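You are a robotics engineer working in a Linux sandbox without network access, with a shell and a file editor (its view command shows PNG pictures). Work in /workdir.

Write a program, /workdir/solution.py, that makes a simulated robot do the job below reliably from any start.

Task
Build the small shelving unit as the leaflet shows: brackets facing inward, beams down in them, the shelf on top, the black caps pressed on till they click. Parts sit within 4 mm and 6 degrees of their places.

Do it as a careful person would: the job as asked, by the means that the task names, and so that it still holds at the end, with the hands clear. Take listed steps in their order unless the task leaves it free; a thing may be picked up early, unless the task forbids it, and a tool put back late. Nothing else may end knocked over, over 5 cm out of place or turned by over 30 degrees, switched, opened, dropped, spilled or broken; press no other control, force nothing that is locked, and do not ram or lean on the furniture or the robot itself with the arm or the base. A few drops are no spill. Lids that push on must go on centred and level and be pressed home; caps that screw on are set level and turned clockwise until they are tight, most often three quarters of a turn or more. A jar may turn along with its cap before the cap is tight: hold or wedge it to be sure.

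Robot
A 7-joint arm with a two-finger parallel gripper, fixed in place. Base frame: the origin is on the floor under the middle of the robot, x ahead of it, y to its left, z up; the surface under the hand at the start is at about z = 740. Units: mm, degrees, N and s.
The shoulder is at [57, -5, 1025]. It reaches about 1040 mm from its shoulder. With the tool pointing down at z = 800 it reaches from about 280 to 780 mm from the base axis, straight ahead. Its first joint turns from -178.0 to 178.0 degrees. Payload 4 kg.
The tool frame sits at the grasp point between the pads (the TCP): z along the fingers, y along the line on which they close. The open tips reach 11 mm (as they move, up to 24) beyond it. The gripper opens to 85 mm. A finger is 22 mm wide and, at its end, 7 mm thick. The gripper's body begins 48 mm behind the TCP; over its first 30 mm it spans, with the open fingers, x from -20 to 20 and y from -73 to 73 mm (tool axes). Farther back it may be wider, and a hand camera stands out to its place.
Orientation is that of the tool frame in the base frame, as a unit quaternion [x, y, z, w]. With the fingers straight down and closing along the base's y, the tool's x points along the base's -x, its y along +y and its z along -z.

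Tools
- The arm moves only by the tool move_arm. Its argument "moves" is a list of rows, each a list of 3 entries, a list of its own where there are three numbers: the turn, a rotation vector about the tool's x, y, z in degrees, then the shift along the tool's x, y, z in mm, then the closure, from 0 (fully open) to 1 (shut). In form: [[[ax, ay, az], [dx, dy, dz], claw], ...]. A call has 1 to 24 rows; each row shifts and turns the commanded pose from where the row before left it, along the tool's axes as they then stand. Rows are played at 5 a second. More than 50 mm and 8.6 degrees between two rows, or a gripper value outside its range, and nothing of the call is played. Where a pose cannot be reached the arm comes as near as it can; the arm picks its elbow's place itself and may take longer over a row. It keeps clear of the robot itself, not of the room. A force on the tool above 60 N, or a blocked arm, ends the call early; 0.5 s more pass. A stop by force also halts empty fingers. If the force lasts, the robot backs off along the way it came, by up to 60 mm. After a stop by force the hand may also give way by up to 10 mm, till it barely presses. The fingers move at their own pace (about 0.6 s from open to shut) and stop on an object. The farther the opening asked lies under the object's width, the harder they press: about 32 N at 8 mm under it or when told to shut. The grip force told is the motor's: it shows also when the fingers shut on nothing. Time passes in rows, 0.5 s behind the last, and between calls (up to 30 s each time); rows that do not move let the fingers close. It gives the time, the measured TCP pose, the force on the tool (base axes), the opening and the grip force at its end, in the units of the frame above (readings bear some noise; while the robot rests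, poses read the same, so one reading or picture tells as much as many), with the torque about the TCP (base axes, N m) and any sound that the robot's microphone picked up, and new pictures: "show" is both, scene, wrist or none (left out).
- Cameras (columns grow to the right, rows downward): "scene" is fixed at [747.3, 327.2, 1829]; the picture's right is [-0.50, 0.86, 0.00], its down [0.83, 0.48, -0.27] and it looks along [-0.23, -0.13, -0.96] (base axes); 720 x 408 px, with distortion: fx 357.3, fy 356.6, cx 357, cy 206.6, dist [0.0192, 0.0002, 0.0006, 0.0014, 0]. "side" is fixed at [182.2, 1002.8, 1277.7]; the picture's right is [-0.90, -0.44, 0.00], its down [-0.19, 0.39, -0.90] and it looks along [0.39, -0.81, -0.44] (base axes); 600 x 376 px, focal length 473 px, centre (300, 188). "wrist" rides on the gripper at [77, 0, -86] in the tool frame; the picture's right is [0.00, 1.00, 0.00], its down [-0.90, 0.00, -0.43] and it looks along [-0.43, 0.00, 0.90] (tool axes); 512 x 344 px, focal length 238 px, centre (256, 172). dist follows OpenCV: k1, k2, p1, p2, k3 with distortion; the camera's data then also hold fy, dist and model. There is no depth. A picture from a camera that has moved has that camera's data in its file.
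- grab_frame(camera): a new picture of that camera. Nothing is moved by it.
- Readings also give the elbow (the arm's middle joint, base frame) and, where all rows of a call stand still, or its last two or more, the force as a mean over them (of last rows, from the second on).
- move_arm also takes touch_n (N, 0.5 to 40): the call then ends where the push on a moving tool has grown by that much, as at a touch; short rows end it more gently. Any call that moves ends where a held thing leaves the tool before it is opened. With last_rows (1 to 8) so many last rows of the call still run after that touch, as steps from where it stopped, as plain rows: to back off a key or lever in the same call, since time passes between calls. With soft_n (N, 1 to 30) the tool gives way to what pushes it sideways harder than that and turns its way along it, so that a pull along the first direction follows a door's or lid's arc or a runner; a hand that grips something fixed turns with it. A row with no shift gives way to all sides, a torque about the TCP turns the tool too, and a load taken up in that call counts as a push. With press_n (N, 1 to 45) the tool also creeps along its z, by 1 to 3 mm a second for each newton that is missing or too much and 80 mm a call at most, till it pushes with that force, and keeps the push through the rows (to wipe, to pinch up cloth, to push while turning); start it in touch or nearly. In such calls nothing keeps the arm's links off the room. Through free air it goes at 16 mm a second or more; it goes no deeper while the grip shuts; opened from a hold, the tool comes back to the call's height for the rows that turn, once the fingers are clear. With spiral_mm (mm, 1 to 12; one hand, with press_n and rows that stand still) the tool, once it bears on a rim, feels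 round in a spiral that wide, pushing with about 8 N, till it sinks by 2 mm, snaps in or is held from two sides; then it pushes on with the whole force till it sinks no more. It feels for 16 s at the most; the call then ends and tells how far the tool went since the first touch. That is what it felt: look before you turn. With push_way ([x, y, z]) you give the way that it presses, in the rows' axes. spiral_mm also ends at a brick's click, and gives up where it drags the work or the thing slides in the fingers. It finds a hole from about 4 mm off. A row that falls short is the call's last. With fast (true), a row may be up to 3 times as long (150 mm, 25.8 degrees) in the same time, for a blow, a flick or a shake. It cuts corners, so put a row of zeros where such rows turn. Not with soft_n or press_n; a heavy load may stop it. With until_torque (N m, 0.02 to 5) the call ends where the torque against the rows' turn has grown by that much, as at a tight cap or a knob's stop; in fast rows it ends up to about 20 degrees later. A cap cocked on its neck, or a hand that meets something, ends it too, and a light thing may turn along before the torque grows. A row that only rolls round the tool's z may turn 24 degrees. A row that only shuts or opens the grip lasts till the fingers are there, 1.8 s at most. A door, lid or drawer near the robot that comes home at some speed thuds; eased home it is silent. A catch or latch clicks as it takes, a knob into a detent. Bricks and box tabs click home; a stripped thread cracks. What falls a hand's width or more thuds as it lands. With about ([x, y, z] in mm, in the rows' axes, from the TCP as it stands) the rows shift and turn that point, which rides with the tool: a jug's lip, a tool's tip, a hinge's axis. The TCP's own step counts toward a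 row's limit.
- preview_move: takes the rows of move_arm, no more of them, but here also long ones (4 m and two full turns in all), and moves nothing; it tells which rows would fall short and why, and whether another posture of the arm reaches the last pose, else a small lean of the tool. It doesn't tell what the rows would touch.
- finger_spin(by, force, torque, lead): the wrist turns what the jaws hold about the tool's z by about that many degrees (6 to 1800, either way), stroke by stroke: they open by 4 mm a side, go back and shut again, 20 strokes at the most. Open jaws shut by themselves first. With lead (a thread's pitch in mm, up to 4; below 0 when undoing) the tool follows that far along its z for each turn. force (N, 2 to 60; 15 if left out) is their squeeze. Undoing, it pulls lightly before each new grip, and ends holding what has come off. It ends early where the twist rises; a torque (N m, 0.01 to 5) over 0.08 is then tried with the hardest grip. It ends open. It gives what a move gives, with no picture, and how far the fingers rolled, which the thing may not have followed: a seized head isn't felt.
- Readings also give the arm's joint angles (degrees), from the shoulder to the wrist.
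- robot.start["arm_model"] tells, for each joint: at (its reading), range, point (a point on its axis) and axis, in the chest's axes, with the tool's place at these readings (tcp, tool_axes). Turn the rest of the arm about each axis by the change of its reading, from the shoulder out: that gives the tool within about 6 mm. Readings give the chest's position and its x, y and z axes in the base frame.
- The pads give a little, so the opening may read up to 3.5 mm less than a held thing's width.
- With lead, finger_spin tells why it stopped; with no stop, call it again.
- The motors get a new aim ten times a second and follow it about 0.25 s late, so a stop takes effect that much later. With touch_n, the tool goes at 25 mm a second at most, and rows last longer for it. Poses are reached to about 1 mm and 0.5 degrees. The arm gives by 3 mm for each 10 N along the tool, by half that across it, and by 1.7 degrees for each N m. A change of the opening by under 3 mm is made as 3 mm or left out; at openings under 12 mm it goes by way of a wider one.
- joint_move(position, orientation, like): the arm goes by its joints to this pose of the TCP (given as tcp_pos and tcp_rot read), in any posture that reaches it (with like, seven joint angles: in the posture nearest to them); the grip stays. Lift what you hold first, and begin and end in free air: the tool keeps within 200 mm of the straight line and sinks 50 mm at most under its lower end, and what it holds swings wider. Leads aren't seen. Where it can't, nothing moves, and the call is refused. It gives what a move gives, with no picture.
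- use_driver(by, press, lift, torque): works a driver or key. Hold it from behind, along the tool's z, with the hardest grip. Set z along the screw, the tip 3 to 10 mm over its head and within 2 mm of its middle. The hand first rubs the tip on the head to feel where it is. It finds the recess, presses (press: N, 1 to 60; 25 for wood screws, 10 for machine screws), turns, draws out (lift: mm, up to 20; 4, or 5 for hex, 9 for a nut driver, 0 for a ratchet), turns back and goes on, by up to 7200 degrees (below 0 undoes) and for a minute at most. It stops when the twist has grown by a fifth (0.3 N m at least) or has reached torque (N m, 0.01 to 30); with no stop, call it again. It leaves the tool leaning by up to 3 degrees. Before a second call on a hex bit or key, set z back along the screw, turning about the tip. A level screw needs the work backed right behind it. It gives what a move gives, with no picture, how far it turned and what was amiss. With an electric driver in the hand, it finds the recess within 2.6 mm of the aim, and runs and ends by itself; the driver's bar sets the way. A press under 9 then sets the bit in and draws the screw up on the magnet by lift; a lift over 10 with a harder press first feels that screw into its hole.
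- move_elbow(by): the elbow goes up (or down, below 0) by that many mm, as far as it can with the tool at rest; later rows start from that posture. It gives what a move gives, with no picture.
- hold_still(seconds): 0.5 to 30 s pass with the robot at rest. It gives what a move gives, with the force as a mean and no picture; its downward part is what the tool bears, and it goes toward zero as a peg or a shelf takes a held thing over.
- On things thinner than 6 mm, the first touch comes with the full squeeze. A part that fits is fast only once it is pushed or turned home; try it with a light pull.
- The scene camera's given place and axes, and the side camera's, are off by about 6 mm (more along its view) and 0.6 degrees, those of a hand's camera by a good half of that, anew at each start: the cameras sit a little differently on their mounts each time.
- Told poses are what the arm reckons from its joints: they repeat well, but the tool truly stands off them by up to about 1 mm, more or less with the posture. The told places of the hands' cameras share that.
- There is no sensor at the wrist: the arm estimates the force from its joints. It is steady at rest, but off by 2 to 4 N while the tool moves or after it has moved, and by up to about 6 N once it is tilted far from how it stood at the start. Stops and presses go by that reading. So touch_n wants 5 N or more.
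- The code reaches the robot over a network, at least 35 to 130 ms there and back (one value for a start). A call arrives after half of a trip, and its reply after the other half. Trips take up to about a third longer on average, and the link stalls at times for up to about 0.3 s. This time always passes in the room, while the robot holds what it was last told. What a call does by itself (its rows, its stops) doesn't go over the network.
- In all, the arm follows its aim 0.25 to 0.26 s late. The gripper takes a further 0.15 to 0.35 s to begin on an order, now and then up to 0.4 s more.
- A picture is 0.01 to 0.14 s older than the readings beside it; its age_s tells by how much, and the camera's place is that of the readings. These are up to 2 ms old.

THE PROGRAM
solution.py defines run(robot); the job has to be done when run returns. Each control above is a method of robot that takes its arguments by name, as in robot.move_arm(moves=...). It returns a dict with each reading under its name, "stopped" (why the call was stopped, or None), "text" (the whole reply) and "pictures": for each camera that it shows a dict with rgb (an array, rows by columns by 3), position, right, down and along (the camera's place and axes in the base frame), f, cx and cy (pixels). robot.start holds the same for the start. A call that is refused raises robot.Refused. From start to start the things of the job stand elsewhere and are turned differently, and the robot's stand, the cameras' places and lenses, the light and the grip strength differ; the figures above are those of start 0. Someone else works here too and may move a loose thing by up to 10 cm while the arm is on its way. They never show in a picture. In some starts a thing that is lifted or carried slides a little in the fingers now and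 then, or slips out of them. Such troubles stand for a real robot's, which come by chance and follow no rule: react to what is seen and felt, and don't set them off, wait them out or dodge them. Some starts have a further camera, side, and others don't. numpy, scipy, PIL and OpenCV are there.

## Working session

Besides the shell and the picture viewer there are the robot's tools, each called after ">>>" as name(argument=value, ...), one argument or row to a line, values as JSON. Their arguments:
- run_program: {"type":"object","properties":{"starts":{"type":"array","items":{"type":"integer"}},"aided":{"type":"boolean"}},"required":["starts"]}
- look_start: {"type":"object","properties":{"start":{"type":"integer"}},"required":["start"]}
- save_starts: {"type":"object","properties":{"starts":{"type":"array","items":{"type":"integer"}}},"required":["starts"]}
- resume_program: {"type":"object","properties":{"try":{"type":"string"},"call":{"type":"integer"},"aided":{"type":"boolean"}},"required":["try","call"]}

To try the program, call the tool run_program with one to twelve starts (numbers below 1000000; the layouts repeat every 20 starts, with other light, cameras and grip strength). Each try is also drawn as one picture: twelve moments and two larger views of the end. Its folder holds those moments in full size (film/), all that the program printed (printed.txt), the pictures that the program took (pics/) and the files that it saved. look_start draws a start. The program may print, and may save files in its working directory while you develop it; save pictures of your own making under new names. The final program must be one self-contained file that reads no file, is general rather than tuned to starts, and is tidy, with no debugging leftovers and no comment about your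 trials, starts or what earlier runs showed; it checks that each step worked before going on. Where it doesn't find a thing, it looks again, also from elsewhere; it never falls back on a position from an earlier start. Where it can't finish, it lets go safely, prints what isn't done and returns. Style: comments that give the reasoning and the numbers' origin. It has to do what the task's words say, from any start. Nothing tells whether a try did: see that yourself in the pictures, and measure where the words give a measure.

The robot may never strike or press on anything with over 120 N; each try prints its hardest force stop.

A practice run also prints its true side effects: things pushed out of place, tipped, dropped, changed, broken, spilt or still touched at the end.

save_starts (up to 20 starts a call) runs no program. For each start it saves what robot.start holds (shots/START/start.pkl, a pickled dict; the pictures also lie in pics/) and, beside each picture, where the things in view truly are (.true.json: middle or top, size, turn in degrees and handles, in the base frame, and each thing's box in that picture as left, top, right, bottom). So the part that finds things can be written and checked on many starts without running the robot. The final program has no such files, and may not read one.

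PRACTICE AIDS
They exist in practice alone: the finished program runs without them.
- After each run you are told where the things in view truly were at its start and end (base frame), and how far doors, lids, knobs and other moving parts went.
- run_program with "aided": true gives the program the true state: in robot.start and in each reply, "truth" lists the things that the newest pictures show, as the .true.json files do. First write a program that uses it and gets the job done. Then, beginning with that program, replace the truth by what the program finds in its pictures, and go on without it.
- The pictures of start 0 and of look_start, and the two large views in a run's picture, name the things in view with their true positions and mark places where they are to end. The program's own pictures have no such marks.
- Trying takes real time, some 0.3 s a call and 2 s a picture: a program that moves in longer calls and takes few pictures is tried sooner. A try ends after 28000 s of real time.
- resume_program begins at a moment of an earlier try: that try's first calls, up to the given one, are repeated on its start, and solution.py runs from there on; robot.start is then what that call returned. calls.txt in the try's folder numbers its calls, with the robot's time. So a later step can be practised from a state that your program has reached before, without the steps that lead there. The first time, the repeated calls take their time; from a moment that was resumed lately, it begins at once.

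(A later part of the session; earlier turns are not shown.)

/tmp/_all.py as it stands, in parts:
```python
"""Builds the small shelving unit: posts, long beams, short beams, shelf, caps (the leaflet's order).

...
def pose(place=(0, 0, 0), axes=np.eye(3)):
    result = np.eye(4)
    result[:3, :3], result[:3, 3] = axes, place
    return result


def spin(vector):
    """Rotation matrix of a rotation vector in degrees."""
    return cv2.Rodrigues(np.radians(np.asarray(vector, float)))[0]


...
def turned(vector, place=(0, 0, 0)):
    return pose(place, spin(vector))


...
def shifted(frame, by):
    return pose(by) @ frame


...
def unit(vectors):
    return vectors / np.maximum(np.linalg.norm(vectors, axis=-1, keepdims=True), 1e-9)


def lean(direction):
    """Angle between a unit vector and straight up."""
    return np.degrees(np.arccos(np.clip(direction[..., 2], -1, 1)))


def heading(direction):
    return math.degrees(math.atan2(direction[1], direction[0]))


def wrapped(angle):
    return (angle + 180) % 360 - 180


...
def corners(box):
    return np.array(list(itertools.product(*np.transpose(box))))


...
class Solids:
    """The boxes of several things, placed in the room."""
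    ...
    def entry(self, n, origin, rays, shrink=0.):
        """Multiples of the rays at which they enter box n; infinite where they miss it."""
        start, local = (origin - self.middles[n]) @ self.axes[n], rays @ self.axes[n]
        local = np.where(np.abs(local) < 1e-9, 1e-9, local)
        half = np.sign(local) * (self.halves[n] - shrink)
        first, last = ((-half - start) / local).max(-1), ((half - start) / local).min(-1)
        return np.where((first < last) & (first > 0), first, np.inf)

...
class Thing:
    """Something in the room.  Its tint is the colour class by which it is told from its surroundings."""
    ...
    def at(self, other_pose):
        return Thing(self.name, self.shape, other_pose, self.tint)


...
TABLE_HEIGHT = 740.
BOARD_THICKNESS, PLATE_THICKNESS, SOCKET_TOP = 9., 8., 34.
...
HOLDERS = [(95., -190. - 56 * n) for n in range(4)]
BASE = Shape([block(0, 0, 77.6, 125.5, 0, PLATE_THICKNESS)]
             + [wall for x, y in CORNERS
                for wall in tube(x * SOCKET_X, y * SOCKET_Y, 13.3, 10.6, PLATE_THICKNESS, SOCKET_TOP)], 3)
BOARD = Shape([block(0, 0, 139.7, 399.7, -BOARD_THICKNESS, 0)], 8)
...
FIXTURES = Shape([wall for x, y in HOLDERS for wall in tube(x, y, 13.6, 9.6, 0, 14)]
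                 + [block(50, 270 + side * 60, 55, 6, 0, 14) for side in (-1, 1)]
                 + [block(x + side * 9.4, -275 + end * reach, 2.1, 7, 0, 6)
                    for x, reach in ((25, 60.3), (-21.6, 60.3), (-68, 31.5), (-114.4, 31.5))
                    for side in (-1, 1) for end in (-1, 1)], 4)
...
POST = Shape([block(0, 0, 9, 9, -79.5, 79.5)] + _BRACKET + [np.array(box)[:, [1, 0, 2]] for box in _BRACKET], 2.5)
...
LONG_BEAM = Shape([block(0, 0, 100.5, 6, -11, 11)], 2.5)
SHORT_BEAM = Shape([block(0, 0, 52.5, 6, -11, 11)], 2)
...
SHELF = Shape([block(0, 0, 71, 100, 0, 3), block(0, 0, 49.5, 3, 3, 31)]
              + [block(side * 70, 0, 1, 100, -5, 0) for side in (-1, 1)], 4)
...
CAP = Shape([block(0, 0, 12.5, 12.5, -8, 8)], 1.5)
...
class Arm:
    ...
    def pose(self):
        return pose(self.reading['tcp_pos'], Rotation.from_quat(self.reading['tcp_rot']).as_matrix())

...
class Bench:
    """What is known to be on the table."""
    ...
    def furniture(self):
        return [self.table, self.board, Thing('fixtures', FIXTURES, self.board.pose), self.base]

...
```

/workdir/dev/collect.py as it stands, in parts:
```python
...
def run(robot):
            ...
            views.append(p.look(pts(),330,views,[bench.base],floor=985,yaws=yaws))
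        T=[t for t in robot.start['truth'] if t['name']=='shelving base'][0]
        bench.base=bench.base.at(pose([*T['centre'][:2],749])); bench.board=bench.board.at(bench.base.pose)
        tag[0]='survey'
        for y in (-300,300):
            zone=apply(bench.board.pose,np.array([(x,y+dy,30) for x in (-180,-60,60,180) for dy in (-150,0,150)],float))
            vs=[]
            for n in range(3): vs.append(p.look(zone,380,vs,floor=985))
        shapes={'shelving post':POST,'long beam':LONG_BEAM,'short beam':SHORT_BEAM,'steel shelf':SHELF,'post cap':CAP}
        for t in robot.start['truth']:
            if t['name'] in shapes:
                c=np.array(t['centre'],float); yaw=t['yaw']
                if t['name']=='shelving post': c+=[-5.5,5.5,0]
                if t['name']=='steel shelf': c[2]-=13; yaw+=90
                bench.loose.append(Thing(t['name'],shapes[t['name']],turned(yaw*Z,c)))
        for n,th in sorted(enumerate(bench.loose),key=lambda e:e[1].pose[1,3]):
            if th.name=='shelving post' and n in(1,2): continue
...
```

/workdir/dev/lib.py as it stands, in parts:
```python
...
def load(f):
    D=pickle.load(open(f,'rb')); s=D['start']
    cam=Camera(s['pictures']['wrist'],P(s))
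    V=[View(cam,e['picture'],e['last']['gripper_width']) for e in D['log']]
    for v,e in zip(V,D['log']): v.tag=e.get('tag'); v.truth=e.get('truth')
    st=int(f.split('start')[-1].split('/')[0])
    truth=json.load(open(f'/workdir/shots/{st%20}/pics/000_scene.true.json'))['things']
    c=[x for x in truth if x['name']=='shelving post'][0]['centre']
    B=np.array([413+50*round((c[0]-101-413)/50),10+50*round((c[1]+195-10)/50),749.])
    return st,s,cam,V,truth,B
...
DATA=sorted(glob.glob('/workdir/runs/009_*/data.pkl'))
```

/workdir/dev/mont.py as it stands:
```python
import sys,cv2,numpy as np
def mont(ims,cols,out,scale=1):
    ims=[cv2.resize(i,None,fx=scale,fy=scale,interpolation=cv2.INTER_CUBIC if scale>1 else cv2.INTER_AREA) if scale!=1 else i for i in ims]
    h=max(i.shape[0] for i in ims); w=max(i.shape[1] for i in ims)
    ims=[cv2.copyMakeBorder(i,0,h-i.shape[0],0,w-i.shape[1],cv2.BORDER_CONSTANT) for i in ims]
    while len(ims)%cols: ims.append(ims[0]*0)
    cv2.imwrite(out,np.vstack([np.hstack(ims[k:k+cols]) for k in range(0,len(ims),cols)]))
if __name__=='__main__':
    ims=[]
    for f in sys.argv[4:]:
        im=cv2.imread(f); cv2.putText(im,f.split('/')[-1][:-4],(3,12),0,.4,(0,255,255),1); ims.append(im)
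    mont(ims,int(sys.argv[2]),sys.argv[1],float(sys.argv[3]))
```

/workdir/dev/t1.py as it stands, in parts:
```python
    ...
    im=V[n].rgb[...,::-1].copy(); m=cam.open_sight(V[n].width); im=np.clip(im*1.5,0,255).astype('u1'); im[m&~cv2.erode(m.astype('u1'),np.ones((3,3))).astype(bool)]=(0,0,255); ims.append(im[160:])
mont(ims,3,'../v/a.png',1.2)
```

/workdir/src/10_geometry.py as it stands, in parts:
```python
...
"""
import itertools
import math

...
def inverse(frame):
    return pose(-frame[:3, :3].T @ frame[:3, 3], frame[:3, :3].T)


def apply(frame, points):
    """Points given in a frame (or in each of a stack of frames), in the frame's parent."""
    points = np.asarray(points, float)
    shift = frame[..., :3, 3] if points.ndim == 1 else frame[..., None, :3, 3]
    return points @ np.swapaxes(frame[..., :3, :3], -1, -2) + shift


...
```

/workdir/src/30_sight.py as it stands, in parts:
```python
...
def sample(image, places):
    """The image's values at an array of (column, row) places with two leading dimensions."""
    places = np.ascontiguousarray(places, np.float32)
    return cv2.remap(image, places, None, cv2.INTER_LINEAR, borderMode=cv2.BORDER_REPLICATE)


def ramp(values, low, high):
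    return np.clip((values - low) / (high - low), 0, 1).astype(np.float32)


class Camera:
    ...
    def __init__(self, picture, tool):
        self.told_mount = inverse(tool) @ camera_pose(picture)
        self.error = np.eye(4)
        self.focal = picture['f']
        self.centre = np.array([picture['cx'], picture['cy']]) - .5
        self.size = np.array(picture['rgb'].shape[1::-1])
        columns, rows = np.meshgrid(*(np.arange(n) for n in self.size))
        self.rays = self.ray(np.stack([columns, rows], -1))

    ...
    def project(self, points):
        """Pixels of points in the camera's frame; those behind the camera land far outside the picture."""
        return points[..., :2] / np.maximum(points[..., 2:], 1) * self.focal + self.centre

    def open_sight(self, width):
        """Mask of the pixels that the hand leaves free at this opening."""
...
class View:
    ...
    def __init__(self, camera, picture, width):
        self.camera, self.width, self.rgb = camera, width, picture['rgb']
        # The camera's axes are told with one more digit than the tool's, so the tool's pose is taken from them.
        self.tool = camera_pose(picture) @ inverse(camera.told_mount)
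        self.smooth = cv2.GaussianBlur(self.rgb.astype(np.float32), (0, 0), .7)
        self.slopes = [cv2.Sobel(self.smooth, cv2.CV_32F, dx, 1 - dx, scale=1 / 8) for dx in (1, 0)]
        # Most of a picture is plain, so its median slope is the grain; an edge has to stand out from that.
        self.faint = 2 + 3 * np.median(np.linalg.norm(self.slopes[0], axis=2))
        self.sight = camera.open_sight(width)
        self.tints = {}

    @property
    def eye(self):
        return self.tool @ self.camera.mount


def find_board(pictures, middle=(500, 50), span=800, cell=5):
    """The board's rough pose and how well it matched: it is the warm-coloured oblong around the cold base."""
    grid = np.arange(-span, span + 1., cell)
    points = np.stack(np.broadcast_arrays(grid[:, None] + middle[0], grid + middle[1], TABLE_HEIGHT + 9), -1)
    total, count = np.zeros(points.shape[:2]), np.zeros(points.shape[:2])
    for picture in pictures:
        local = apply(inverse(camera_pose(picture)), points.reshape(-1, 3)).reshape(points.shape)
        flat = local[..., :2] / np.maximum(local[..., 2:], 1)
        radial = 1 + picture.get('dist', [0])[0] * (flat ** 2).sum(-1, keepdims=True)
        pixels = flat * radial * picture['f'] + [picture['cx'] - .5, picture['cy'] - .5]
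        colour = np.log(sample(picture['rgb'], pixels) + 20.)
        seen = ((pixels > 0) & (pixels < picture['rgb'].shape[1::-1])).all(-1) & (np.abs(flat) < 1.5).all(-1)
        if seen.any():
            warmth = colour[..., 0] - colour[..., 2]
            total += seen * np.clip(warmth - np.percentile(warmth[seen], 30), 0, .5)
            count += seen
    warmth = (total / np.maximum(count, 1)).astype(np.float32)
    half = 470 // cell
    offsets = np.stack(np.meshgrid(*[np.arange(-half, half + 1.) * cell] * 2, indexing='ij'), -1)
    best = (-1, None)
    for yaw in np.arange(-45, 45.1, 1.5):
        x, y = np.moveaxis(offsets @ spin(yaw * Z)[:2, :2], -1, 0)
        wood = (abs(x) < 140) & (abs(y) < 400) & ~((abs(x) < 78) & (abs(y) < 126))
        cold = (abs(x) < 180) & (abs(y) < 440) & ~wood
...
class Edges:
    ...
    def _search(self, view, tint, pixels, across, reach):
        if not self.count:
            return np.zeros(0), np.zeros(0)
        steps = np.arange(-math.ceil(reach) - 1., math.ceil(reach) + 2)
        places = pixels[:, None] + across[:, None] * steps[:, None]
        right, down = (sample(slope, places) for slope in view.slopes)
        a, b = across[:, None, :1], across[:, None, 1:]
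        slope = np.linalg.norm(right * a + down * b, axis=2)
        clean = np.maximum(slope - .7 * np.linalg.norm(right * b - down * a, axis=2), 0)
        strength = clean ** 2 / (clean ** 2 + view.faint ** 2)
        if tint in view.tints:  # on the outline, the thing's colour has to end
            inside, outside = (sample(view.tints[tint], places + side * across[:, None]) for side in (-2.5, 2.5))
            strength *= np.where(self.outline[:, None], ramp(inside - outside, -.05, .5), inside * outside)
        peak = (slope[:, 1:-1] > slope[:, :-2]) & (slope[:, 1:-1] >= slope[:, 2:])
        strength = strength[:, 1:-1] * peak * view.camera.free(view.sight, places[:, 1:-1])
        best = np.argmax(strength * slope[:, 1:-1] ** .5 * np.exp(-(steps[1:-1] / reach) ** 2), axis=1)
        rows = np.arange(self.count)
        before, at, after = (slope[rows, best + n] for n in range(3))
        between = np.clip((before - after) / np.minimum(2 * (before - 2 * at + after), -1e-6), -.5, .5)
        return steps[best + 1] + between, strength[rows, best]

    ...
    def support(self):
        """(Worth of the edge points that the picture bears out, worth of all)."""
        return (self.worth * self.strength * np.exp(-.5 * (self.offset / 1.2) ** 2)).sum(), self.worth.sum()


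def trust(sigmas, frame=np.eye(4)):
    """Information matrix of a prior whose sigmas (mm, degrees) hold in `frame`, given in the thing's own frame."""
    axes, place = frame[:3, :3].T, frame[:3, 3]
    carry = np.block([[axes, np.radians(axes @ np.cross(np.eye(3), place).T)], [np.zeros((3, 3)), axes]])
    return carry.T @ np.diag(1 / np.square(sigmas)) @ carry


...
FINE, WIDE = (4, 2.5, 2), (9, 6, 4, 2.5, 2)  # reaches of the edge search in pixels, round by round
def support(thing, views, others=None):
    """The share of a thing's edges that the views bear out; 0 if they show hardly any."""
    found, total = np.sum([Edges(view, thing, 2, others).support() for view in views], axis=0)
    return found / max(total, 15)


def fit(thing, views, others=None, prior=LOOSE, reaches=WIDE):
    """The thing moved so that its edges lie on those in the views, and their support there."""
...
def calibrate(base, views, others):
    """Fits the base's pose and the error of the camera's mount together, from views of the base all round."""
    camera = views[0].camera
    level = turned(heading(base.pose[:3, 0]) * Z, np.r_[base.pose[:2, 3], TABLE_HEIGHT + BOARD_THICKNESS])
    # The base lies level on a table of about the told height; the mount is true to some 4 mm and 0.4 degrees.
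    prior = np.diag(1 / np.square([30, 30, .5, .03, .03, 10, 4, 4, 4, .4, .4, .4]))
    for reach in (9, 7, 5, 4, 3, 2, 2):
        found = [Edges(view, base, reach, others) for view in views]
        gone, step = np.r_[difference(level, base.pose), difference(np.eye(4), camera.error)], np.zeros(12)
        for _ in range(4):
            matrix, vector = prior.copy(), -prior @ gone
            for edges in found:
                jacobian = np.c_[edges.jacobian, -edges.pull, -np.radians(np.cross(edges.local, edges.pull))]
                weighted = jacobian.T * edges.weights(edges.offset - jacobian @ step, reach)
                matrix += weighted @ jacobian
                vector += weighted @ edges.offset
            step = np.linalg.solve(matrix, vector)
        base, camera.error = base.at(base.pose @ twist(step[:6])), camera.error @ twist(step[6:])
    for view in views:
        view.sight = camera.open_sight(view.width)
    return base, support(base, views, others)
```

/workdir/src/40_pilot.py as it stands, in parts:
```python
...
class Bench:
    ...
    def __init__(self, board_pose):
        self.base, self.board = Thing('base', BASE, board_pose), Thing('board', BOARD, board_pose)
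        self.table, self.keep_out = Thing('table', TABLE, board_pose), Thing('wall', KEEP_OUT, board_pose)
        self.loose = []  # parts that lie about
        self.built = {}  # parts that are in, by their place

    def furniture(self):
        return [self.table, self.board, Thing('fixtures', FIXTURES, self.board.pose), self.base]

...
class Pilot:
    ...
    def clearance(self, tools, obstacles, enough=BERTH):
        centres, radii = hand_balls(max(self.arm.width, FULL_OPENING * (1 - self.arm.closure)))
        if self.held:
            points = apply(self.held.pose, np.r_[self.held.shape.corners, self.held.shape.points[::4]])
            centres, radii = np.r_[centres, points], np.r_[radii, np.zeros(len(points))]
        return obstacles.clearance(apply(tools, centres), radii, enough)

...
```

```bash
cd /workdir/dev; python3 - <<'E'
p='../src/30_sight.py'; s=open(p).read()
s=s.replace("the mount is true to some 4 mm and 0.4 degrees.\n    prior = np.diag(1 / np.square([30, 30, .5, .03, .03, 10, 4, 4, 4, .4, .4, .4]))","the mount is true to some 4 mm (more along\n    # the view) and 0.4 degrees.\n    prior = np.diag(1 / np.square([30, 30, .4, .03, .03, 10, 4, 4, 8, .4, .4, .4]))")
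open(p,'w').write(s)
E
cat >> lib.py <<'E'
def prepared(f):
    st,s,cam,V,truth,B=load(f)
    base=Thing('base',BASE,pose(B))
    b,_=max([fit(base.at(shifted(base.pose,[x,y,0])),V[:1],None,trust([20,20,3,.3,.3,5]),(9,6,4,3)) for x in (-8,0,8) for y in (-8,0,8)],key=lambda e:e[1])
    b,_=calibrate(b,V[:5],None)
    for v in V: v.sight=cam.open_sight(v.width)
    bench=Bench(b.pose); bench.base=b
    return st,s,cam,V,truth,bench
SH={'shelving post':POST,'long beam':LONG_BEAM,'short beam':SHORT_BEAM,'steel shelf':SHELF,'post cap':CAP}
def rough(truth):
    out=[]
    for t in truth:
        if t['name'] in SH:
            c=np.array(t['centre'],float); yaw=t['yaw']
            if t['name']=='shelving post': c+=[-5.5,5.5,0]
            if t['name']=='steel shelf': c[2]-=13; yaw+=90
            T=turned(yaw*Z,c)
            if 'beam' in t['name'] and t['tilt']>60: T=T@turned(90*X)
            out.append(Thing(t['name'],SH[t['name']],T)); out[-1].tilt=t['tilt']
    return out
def ids(v,things):
    S=Solids(things); eye=v.eye; rays=v.camera.rays[::2,::2]@eye[:3,:3].T
    depth=np.full(rays.shape[:2],np.inf); who=np.full(rays.shape[:2],-1)
    for n in range(len(S.owners)):
        d=S.entry(n,eye[:3,3],rays); m=d<depth; depth[m]=d[m]; who[m]=things.index(S.owners[n])
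    who[~v.sight[::2,::2]]=-1
    return who
E
cat > t5.py <<'E'
from lib import *
for f in DATA:
    st,s,cam,V,truth,bench=prepared(f)
    things=bench.furniture()+rough(truth); acc={}
    for v in V[:11]:
        who=ids(v,things); L=np.log(v.smooth[::2,::2]+4)
        F=np.stack([L[...,0]-L[...,1],L[...,2]-L[...,1],L.mean(-1)],-1)
        wood=np.median(F[who==1],axis=0); acc.setdefault('ref',[]).append(wood[None])
        for n,t in enumerate(things):
            m=cv2.erode((who==n).astype('u1'),np.ones((3,3)))>0
            acc.setdefault(t.name,[]).append(F[m]-wood)
    print(st,'wood',np.mean(acc['ref'],0)[0],'sd',np.std(acc['ref'],0)[0])
    if st in(110,131,196,41,218):
      for k,a in acc.items():
        if k in('ref','fixtures'): continue
        a=np.concatenate(a); q=np.percentile(a,[3,50,97],axis=0); print('   %-14s'%k,'rg',q[:,0],'bg',q[:,1],'l',q[:,2])
E
python3 t5.py
```

```text
110 wood [ 0.14 -0.24  4.87] sd [0.   0.01 0.05]
   table          rg [-0.26 -0.23 -0.14] bg [0.22 0.26 0.29] l [-0.28  0.08  0.33]
   board          rg [-0.04  0.    0.03] bg [-0.06 -0.    0.09] l [-0.27  0.01  0.24]
   base           rg [-0.27 -0.26 -0.19] bg [0.29 0.35 0.36] l [-0.3   0.32  0.43]
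   shelving post  rg [-0.22 -0.18 -0.09] bg [0.21 0.27 0.29] l [-0.5  -0.01  0.56]
   long beam      rg [0.4  0.51 0.58] bg [-0.6  -0.41 -0.14] l [-0.99 -0.28 -0.07]
   short beam     rg [-0.69 -0.5  -0.18] bg [0.52 0.79 0.88] l [-1.16 -0.48 -0.18]
   steel shelf    rg [-0.32 -0.27 -0.23] bg [0.32 0.35 0.39] l [-0.17  0.28  0.41]
   post cap       rg [-0.28 -0.19 -0.07] bg [0.17 0.32 0.38] l [-1.54 -0.89 -0.32]
131 wood [ 0.14 -0.27  4.93] sd [0.01 0.01 0.05]
   table          rg [-0.26 -0.23 -0.14] bg [0.24 0.28 0.32] l [-0.24  0.09  0.43]
   board          rg [-0.03  0.    0.04] bg [-0.05 -0.    0.06] l [-0.36  0.01  0.2 ]
   base           rg [-0.28 -0.27 -0.19] bg [0.31 0.37 0.38] l [-0.33  0.33  0.41]
   shelving post  rg [-0.23 -0.18 -0.13] bg [0.28 0.31 0.34] l [-0.63  0.05  0.53]
   long beam      rg [0.29 0.47 0.62] bg [-0.74 -0.38 -0.04] l [-1.13 -0.19  0.17]
   short beam     rg [-0.66 -0.48 -0.22] bg [0.62 0.8  0.9 ] l [-1.13 -0.37 -0.06]
   steel shelf    rg [-0.33 -0.28 -0.25] bg [0.35 0.38 0.41] l [-0.16  0.26  0.36]
   post cap       rg [-0.29 -0.2  -0.08] bg [0.22 0.35 0.44] l [-1.71 -1.03 -0.57]
152 wood [ 0.15 -0.3   4.95] sd [0.01 0.01 0.04]
174 wood [ 0.2  -0.34  5.  ] sd [0.   0.01 0.06]
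196 wood [ 0.17 -0.29  4.98] sd [0.01 0.01 0.08]
   table          rg [-0.27 -0.22 -0.15] bg [0.23 0.27 0.32] l [-0.31  0.05  0.38]
   board          rg [-0.06  0.    0.06] bg [-0.05 -0.    0.11] l [-0.36  0.02  0.25]
   base           rg [-0.29 -0.27 -0.19] bg [0.31 0.37 0.39] l [-0.3   0.33  0.42]
   shelving post  rg [-0.21 -0.18 -0.13] bg [0.25 0.3  0.33] l [-0.49 -0.01  0.53]
   long beam      rg [0.29 0.44 0.54] bg [-0.58 -0.34 -0.1 ] l [-0.88 -0.21  0.09]
   short beam     rg [-0.67 -0.55 -0.24] bg [0.6  0.84 0.89] l [-1.01 -0.52 -0.09]
   steel shelf    rg [-0.32 -0.27 -0.25] bg [0.35 0.37 0.41] l [-0.11  0.23  0.37]
   post cap       rg [-0.26 -0.17 -0.03] bg [0.13 0.33 0.44] l [-1.48 -0.94 -0.61]
20 wood [ 0.14 -0.29  4.97] sd [0.01 0.01 0.07]
218 wood [ 0.16 -0.27  4.85] sd [0.01 0.02 0.11]
   table          rg [-0.27 -0.24 -0.15] bg [0.22 0.27 0.31] l [-0.36  0.03  0.38]
   board          rg [-0.03  0.    0.04] bg [-0.08 -0.01  0.08] l [-0.39  0.01  0.31]
   base           rg [-0.3  -0.28 -0.2 ] bg [0.28 0.36 0.38] l [-0.2   0.33  0.51]
   shelving post  rg [-0.22 -0.17 -0.1 ] bg [0.22 0.28 0.32] l [-0.57 -0.1   0.55]
   long beam      rg [0.3  0.46 0.55] bg [-0.47 -0.23  0.02] l [-1.01 -0.2   0.15]
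   short beam     rg [-0.69 -0.5  -0.27] bg [0.54 0.78 0.87] l [-1.15 -0.41  0.04]
   steel shelf    rg [-0.33 -0.29 -0.25] bg [0.32 0.36 0.4 ] l [-0.11  0.27  0.49]
   post cap       rg [-0.28 -0.21 -0.05] bg [0.11 0.34 0.41] l [-1.3  -0.91 -0.54]
41 wood [ 0.14 -0.22  4.92] sd [0.   0.01 0.07]
   table          rg [-0.25 -0.22 -0.14] bg [0.2  0.24 0.28] l [-0.16  0.12  0.42]
   board          rg [-0.03  0.    0.03] bg [-0.06 -0.    0.07] l [-0.29  0.01  0.23]
   base           rg [-0.27 -0.25 -0.18] bg [0.26 0.32 0.35] l [-0.28  0.34  0.45]
   shelving post  rg [-0.22 -0.18 -0.11] bg [0.2  0.25 0.29] l [-0.59  0.07  0.61]
   long beam      rg [0.25 0.44 0.59] bg [-0.59 -0.28  0.02] l [-1.06 -0.11  0.21]
   short beam     rg [-0.61 -0.44 -0.11] bg [0.47 0.72 0.82] l [-1.21 -0.34  0.07]
   steel shelf    rg [-0.31 -0.27 -0.23] bg [0.29 0.33 0.37] l [-0.22  0.27  0.43]
   post cap       rg [-0.25 -0.18 -0.06] bg [0.15 0.3  0.39] l [-1.51 -0.77 -0.4 ]
63 wood [ 0.17 -0.31  4.8 ] sd [0.01 0.01 0.09]
86 wood [ 0.15 -0.31  5.05] sd [0.   0.01 0.04]
```

```bash
cd /workdir/dev; python3 - <<'E'
p='../src/30_sight.py'; s=open(p).read()
s=s.replace("""        self.error = np.eye(4)
""","""        self.error = np.eye(4)
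        self.wood = np.zeros(3, np.float32)  # the board's colour in this camera, once it has been seen
""")
s=s.replace("""        self.sight = camera.open_sight(width)
        self.tints = {}

    @property
    def eye(self):
        return self.tool @ self.camera.mount
""","""        self.sight = camera.open_sight(width)

    @property
    def eye(self):
        return self.tool @ self.camera.mount

    def pixels(self, points):
        return self.camera.project(apply(inverse(self.eye), points))

    def colours(self):
        \"\"\"Logarithms of red over green, of blue over green and of the brightness, less those of the board's
        wood.  That takes out the camera's colour cast and the strength of the light.\"\"\"
        red, green, blue = cv2.split(np.log(self.smooth + 4))
        return cv2.merge([red - green, blue - green, (red + green + blue) / 3]) - self.camera.wood

    @functools.cached_property
    def tints(self):
        \"\"\"How much each pixel looks like each kind of part, from 0 to 1.  The limits lie between the values
        measured for (redness, blueness, brightness): long beam (.45, -.3, -.2), short beam (-.5, .8, -.4),
        cap (-.2, .3, -.9), shelf and base (-.28, .36, .3), post (-.18, .28, any), table (-.23, .27, .05).\"\"\"
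        colours = self.colours()
        redness, blueness, brightness = cv2.split(colours)
        orange, blue = ramp(redness, .08, .25), ramp(blueness - redness, .72, .95)
        black = ramp(.6 * np.clip(blueness, 0, .3) - brightness, .35, .8) * (1 - orange) * (1 - blue)
        steel = ramp(blueness - redness, .5, .58) * (1 - blue) * (1 - black)
        # A post is as grey as the table, but it is narrow: it differs from the median of 50 px around it.
        levels = np.clip(colours * [200, 200, 60] + 128, 0, 255).astype(np.uint8)
        oddness = np.linalg.norm(levels - cv2.medianBlur(levels, 51).astype(np.float32), axis=2)
        grey = ramp(oddness, 7, 16) * ramp(blueness - redness, .2, .33) * (1 - ramp(blueness - redness, .55, .65))
        return {'orange': orange, 'blue': blue, 'black': black, 'steel': steel, 'grey': grey}
""")
s=s.replace("if tint in view.tints:  # on","if tint in ('orange', 'blue', 'black'):  # on")
open(p,'w').write(s)
p='../src/10_geometry.py'; s=open(p).read()
s=s.replace("import itertools\n","import functools\nimport itertools\n")
open(p,'w').write(s)
p='lib.py'; s=open(p).read()
s=s.replace("    bench=Bench(b.pose); bench.base=b\n","""    bench=Bench(b.pose); bench.base=b
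    pts=apply(b.pose,np.array([(x,y,0) for x in (-110,-95,95,110) for y in range(-140,141,20)],float))
    cam.wood=np.median(np.concatenate([sample(v.colours(),v.pixels(pts)[None])[0] for v in V[:5]]),axis=0)
""")
open(p,'w').write(s)
E
cat > t6.py <<'E'
from lib import *
ims=[]
for f,idx in ((DATA[0],(5,9,20)),(DATA[6],(6,8,25))):
    st,s,cam,V,truth,bench=prepared(f)
    for i in idx:
        v=V[i]; T=v.tints
        im=T['orange'][...,None]*[0,128,255]+T['blue'][...,None]*[255,0,0]+T['black'][...,None]*[0,255,0]+T['steel'][...,None]*[128,128,0]
        ims+=[v.rgb[...,::-1],np.clip(im,0,255).astype('u1'),np.repeat((T['grey']*255).astype('u1')[...,None],3,2)]
mont(ims,6,'../v/a.png',.6)
E
python3 t6.py
```

```text
(no output)
```

View /workdir/v/a.png

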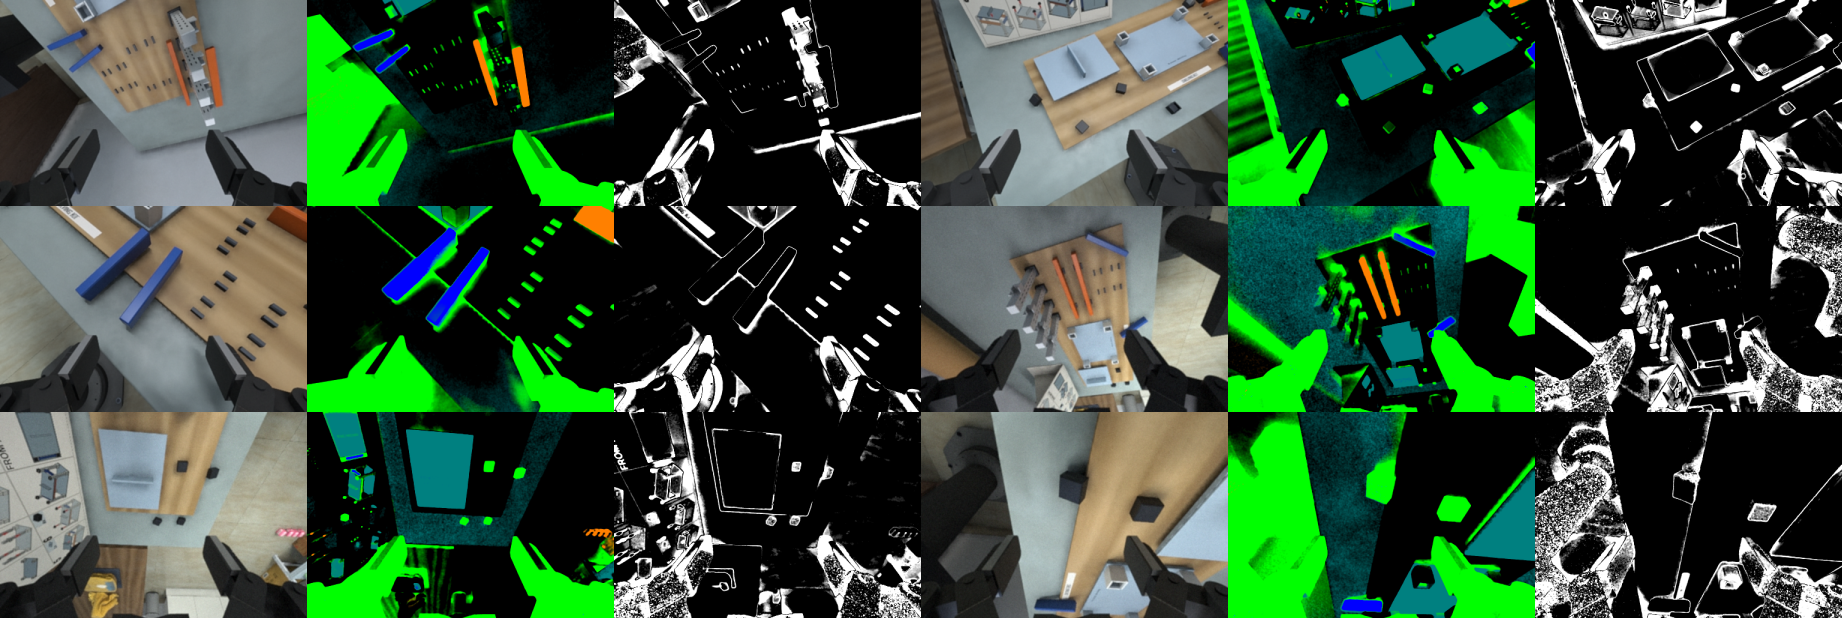

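```bash
cd /workdir/dev; python3 - <<'E'
p='../src/30_sight.py'; s=open(p).read()
s=s.replace("""        self.wood = np.zeros(3, np.float32)  # the board's colour in this camera, once it has been seen
""","""        self.wood, self.gains = np.zeros(3, np.float32), np.ones(3, np.float32)  # set by balance_colours
""")
s=s.replace("""        \"\"\"Logarithms of red over green, of blue over green and of the brightness, less those of the board's
        wood.  That takes out the camera's colour cast and the strength of the light.\"\"\"
        red, green, blue = cv2.split(np.log(self.smooth + 4))
        return cv2.merge([red - green, blue - green, (red + green + blue) / 3]) - self.camera.wood
""","""        \"\"\"Logarithms of red over green, of blue over green and of the brightness, measured from the board's.\"\"\"
        red, green, blue = cv2.split(np.log(self.smooth + 4))
        return (cv2.merge([red - green, blue - green, (red + green + blue) / 3]) - self.camera.wood) * self.camera.gains
""")
s=s.replace("steel = ramp(blueness - redness, .5, .58)","steel = ramp(blueness - redness, .52, .59)")
s=s.replace("""        return {'orange': orange, 'blue': blue, 'black': black, 'steel': steel, 'grey': grey}
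""","""        grey = cv2.morphologyEx(grey, cv2.MORPH_OPEN, np.ones((4, 4)))  # mere outlines are narrower still
        return {'orange': orange, 'blue': blue, 'black': black, 'steel': steel, 'grey': grey}

    def render(self, solids):
        \"\"\"For each pixel, the depth of the nearest box and its number (-1 where there is none).\"\"\"
        eye = self.eye
        depth, owner = np.full(self.sight.shape, np.inf, np.float32), np.full(self.sight.shape, -1)
        for n, (axes, middle, half) in enumerate(zip(solids.axes, solids.middles, solids.halves)):
            pixels = self.pixels(middle + corners([-half, half]) @ axes.T)
            low, high = (np.clip(end, 0, self.camera.size).astype(int) for end in (pixels.min(0), pixels.max(0) + 2))
            window = np.s_[low[1]:high[1], low[0]:high[0]]
            entry = solids.entry(n, eye[:3, 3], self.camera.rays[window] @ eye[:3, :3].T)
            owner[window][entry < depth[window]] = n
            depth[window] = np.minimum(depth[window], entry)
        return depth, owner


def balance_colours(base, views):
    \"\"\"Takes the camera's colour cast, its saturation and the strength of the light from the wood around the
    base and from the base's plate, which is made to read .62 in blueness less redness.\"\"\"
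    def colour(xs, ys):
        points = apply(base.pose, [(x, y, 0) for x in xs for y in ys])
        return np.median(np.concatenate([sample(view.colours(), view.pixels(points)[None])[0] for view in views]), 0)

    wood, plate = colour((-110, -95, 95, 110), range(-140, 141, 20)), colour((-40, 0, 40), range(-80, 81, 20))
    gain = .62 / max((plate - wood) @ [-1, 1, 0], .3)
    views[0].camera.wood, views[0].camera.gains = wood, np.float32([gain, gain, 1])
""")
open(p,'w').write(s)
p='lib.py'; s=open(p).read()
i=s.index("    pts=apply(b.pose"); j=s.index("    return st,s,cam,V,truth,bench")
s=s[:i]+"    balance_colours(b,V[:5])\n"+s[j:]
open(p,'w').write(s)
p='../src/40_pilot.py'; s=open(p).read()
s=s.replace("""        self.base, self.board = Thing('base', BASE, board_pose), Thing('board', BOARD, board_pose)
""","""        self.base, self.board = Thing('base', BASE, board_pose, 'steel'), Thing('board', BOARD, board_pose)
""").replace("Thing('fixtures', FIXTURES, self.board.pose)","Thing('fixtures', FIXTURES, self.board.pose, 'black')")
open(p,'w').write(s)
p='lib.py'; s=open(p).read()
s=s.replace("base=Thing('base',BASE,pose(B))","base=Thing('base',BASE,pose(B),'steel')")
open(p,'w').write(s)
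E
cat > ../src/50_search.py <<'E'
# ---------------------------------------------------------------- finding the parts

PARTS = {part.name: part for part in (
    Thing('post', POST, np.eye(4), 'grey'), Thing('long beam', LONG_BEAM, np.eye(4), 'orange'),
    Thing('short beam', SHORT_BEAM, np.eye(4), 'blue'), Thing('shelf', SHELF, np.eye(4), 'steel'),
    Thing('cap', CAP, np.eye(4), 'black'))}
CELL = 4.


def tinted_cells(tint, views, bench):
    """Places over the table that have this tint in most views which show them, and are no known thing."""
    spans = [np.arange(-230, 300, CELL), np.arange(-560, 560, CELL), np.arange(-5, 200, CELL)]
    cells = apply(bench.table.pose, np.stack(np.meshgrid(*spans, indexing='ij'), -1).reshape(-1, 3)).astype(np.float32)
    solids, maps = bench.solids(), []
    # Small parts show all sorts of light and shade, so only the plain faces count as background.
    plain = np.array([thing.name in ('table', 'board', 'base', 'shelf') and thing.tint != tint and half[:2].min() > 50
                      for thing, half in zip(solids.owners, solids.halves)] + [False])
    for view in views:
        depth, owner = view.render(solids)
        background = cv2.erode((plain[owner] & view.sight).astype(np.uint8), np.ones((3, 3)))
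        maps.append(cv2.merge([view.tints[tint] * background, background * np.minimum(depth, 1e4)]))
    votes, counts = np.zeros(len(cells), np.float32), np.zeros(len(cells), np.float32)
    for view, both in zip(views, maps):
        local = apply(inverse(view.eye), cells)
        pixels = np.clip(view.camera.project(local) + .5, 0, view.camera.size - 1).astype(int)
        evidence, depth = both[pixels[:, 1], pixels[:, 0]].T
        shown = (local[:, 2] < depth) & (local[:, 2] > 0)
        votes += evidence * shown
        counts += shown
    shares = votes / (counts + .7)  # a single view tells nothing about depth
    keep = shares > .55
    return cells[keep], shares[keep]


def densest_bar(cells, length, radius):
    """Middle and direction of the bar of this size that holds the most cells, and which cells those are."""
    def inside(middle, direction):
        along = (cells - middle) @ direction
        return (abs(along) < length / 2 + CELL) & (((cells - middle) ** 2).sum(1) - along ** 2 < radius ** 2)

    ends = cells[np.random.default_rng(0).integers(len(cells), size=(600, 2))]
    ends = ends[np.linalg.norm(ends[:, 0] - ends[:, 1], axis=1) < length]
    members = max((inside(pair.mean(0), unit(pair[0] - pair[1])) for pair in ends), key=np.sum)
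    for _ in range(4):
        middle = cells[members].mean(0)
        direction = np.linalg.svd(cells[members] - middle, full_matrices=False)[2][0]
        members = inside(middle, direction)
    return middle, direction, members


def frame_along(direction):
    """Axes with x along the direction and y level."""
    side = unit(np.cross(Z, direction) + 1e-6 * Y)
    return np.c_[direction, side, np.cross(direction, side)]


def guesses(name, middle, direction):
    """Poses from which to start fitting a part that lies about there, its longest side about that way."""
    along = pose(middle, frame_along(direction))
    if name == 'cap':  # flat, tipped or on its side
        return [turned(yaw * Z, middle) @ turned(tip * X) @ turned(twirl * Z)
                for tip, yaws, twirls in ((0, (0, 30, 60), (0,)), (32, range(0, 360, 45), (0, 30, 60)),
                                          (90, range(0, 180, 30), (0,)))
                for yaw in yaws for twirl in twirls]
    if name == 'shelf':
        return [shifted(turned((heading(direction) + yaw) * Z, middle), [x, y, 0])
                for yaw in (0, 75, 90, 105) for x in (-12, 12) for y in (-12, 12)]
    if name == 'post':
        return [along @ turned(end * Y) @ turned(roll * Z) for end in (-90, 90) for roll in range(0, 360, 30)]
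    return [along @ turned(roll * X, (0, side, -2)) for roll in (0, 90, -25, 25) for side in (-5, 0, 5)]


def rested(part, views, others):
    """The part laid exactly flat and fitted again, if it nearly lies so on the table, the board or the base."""
    up = part.pose[2, :3]
    axis = np.argmax(abs(up))
    face = np.sign(up[axis]) * part.pose[:3, axis]
    flat = pose(part.pose[:3, 3], spin(unit(np.cross(face, Z)) * lean(face)) @ part.pose[:3, :3])
    underside = apply(flat, part.shape.corners)[:, 2].min()
    floors = TABLE_HEIGHT + np.cumsum([0, BOARD_THICKNESS, PLATE_THICKNESS])
    floor = floors[np.argmin(abs(floors - underside))]
    if lean(face) > 15 or abs(floor - underside) > 5:
        return part, 0
    flat = shifted(flat, (floor - underside) * Z)
    return fit(part.at(flat), views, others, trust([20, 20, .3, .1, .1, 30], pose(axes=flat[:3, :3].T)), FINE)


def best_fit(part, starts, views, others):
    """The best of the fits from these poses that rests on something, and its support."""
    def possible(candidate):
        points = apply(candidate.pose, candidate.shape.points)
        core = apply(candidate.pose, candidate.shape.boxes[0].mean(0))[None]
        return others.clearance(points, 0.) < 5 and others.clearance(core, 0.) > 0

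    fits = sorted((fit(part.at(start), views, others) for start in starts), key=lambda entry: -entry[1])[:4]
    # Lying flat is far likelier than nearly so, which is worth a little of the support.
    flat = [(thing, share * 1.06) for thing, share in (rested(thing, views, others) for thing, _ in fits)]
    return max([(part, 0)] + [entry for entry in fits + flat if possible(entry[0])], key=lambda entry: entry[1])


def find_parts(name, count, views, bench):
    """Adds up to `count` parts of this kind that the views show to the bench's loose parts."""
    part = PARTS[name]
    cells, _ = tinted_cells(part.tint, views, bench)
    sizes = np.sort(np.diff(part.shape.boxes[0], axis=0)[0])
    for _ in range(count + 4):
        if not count or len(cells) < 20:
            break
        middle, direction, members = densest_bar(cells, sizes[2], max(sizes[1] / 2 + CELL, 13))
        found, share = best_fit(part, guesses(name, middle, direction), views, bench.solids())
        print(name, members.sum(), middle, round(share, 2))
        if share > .4:
            bench.loose.append(found)
            members |= Solids([found]).clearance(cells[:, None], 0.) < 10
            count -= 1
        cells = cells[~members]


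E
cat > t7.py <<'E'
from lib import *
for f in DATA[int(sys.argv[1]):int(sys.argv[2])]:
    st,s,cam,V,truth,bench=prepared(f); t=time.time()
    if len(V)<11: continue
    W=V[:11]; print('==',st)
    for x,y in HOLDERS:
        p,sc=fit(PARTS['post'].at(bench.board.pose@turned(-90*Z,(x,y,80))),W,bench.solids(),trust([2,2,.5,.5,.5,2]),FINE); print('post',p.pose[:3,3],round(sc,2)); bench.loose.append(p)
    for name,n in (('shelf',1),('long beam',2),('short beam',2),('cap',4)):
        find_parts(name,n,W,bench)
    R=rough(truth)
    for p in bench.loose[4:]:
        r=min(R,key=lambda r:np.linalg.norm(r.pose[:3,3]-p.pose[:3,3])); print('   ',p.name,p.pose[:3,3]-r.pose[:3,3],'tilt',round(lean(p.pose[:3,2])),r.tilt,'yaw',round(wrapped(2*(heading(p.pose[:3,0])-heading(r.pose[:3,0])))/2,1))
    print(time.time()-t)
E
python3 t7.py 0 2
```

```text
== 110
post [ 658.02 -128.85  829.53] 0.66
post [ 657.73 -184.95  829.49] 0.61
post [ 657.56 -240.81  829.51] 0.6
post [ 657.81 -296.86  829.57] 0.55
shelf 26207 [601.14 316.92 795.52] 0
shelf 9384 [787.74 213.55 797.42] 0
shelf 1810 [698.97 210.58 829.64] 0
shelf 1159 [641.32 395.15 759.79] 0.14
shelf 629 [832.59 480.27 820.18] 0
long beam 1693 [ 710.83 -319.71  755.97] 0.7
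long beam 1443 [ 627.01 -261.93  763.72] 0.83
short beam 659 [414.84 -75.85 761.02] 0.67
short beam 623 [ 422.19 -128.62  762.17] 0.71
cap 244 [388.92 161.42 754.93] 0.75
cap 264 [572.43 471.11 755.41] 0.71
cap 209 [453.23 395.09 762.42] 0.7
cap 203 [494.95 255.55 761.83] 0.75
    long beam [-0.65  1.36 -0.06] tilt 90 90 yaw -0.2
    long beam [-0.41  1.74 -0.19] tilt 0 0 yaw -0.2
    short beam [ 0.1   0.86 -0.23] tilt 11 9 yaw -0.2
    short beam [ 0.38  1.74 -0.21] tilt 0 0 yaw 0.4
    cap [ 1.02  1.52 -0.23] tilt 0 180 yaw -88.3
    cap [ 1.09  1.68 -1.75] tilt 37 30 yaw 87.1
    cap [ 0.42  0.79 -1.19] tilt 4 0 yaw -1.8
    cap [ 0.15  1.22 -2.66] tilt 4 0 yaw -1.6
19.822041749954224
== 131
post [708.06 -28.65 829.48] 0.75
post [707.83 -84.5  829.46] 0.76
post [ 707.95 -140.49  829.45] 0.79
post [ 708.28 -196.55  829.39] 0.77
shelf 28803 [653.11 414.13 802.35] 0.44
long beam 1337 [ 653.1  -121.57  777.86] 0.81
long beam 1194 [ 637.37 -118.5   762.82] 0.85
short beam 653 [ 512.48 -207.92  763.95] 0.82
short beam 501 [567.65 -40.18 764.4 ] 0.77
cap 334 [869.19  21.69 882.47] 0
cap 351 [874.21 -58.05 898.03] 0
cap 365 [ 893.37 -104.66  885.02] 0
cap 336 [817.27  10.84 931.19] 0
cap 322 [888.52  52.32 871.18] 0
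cap 280 [528.84 502.77 763.36] 0.83
cap 338 [853.93 -33.35 910.33] 0
cap 330 [897.99  19.5  865.82] 0
    shelf [ 1.36  0.79 19.61] tilt 12 0 yaw -2.0
    long beam [-0.09  1.44 -0.21] tilt 0 0 yaw 0.6
    long beam [-0.05  1.17 -0.28] tilt 0 0 yaw 0.2
    short beam [ 0.04  1.23 -0.07] tilt 0 0 yaw 0.4
    short beam [-0.18  1.24 -0.13] tilt 0 0 yaw 0.1
    cap [-0.77  0.54 -0.12] tilt 0 0 yaw -0.9
14.76024603843689
```

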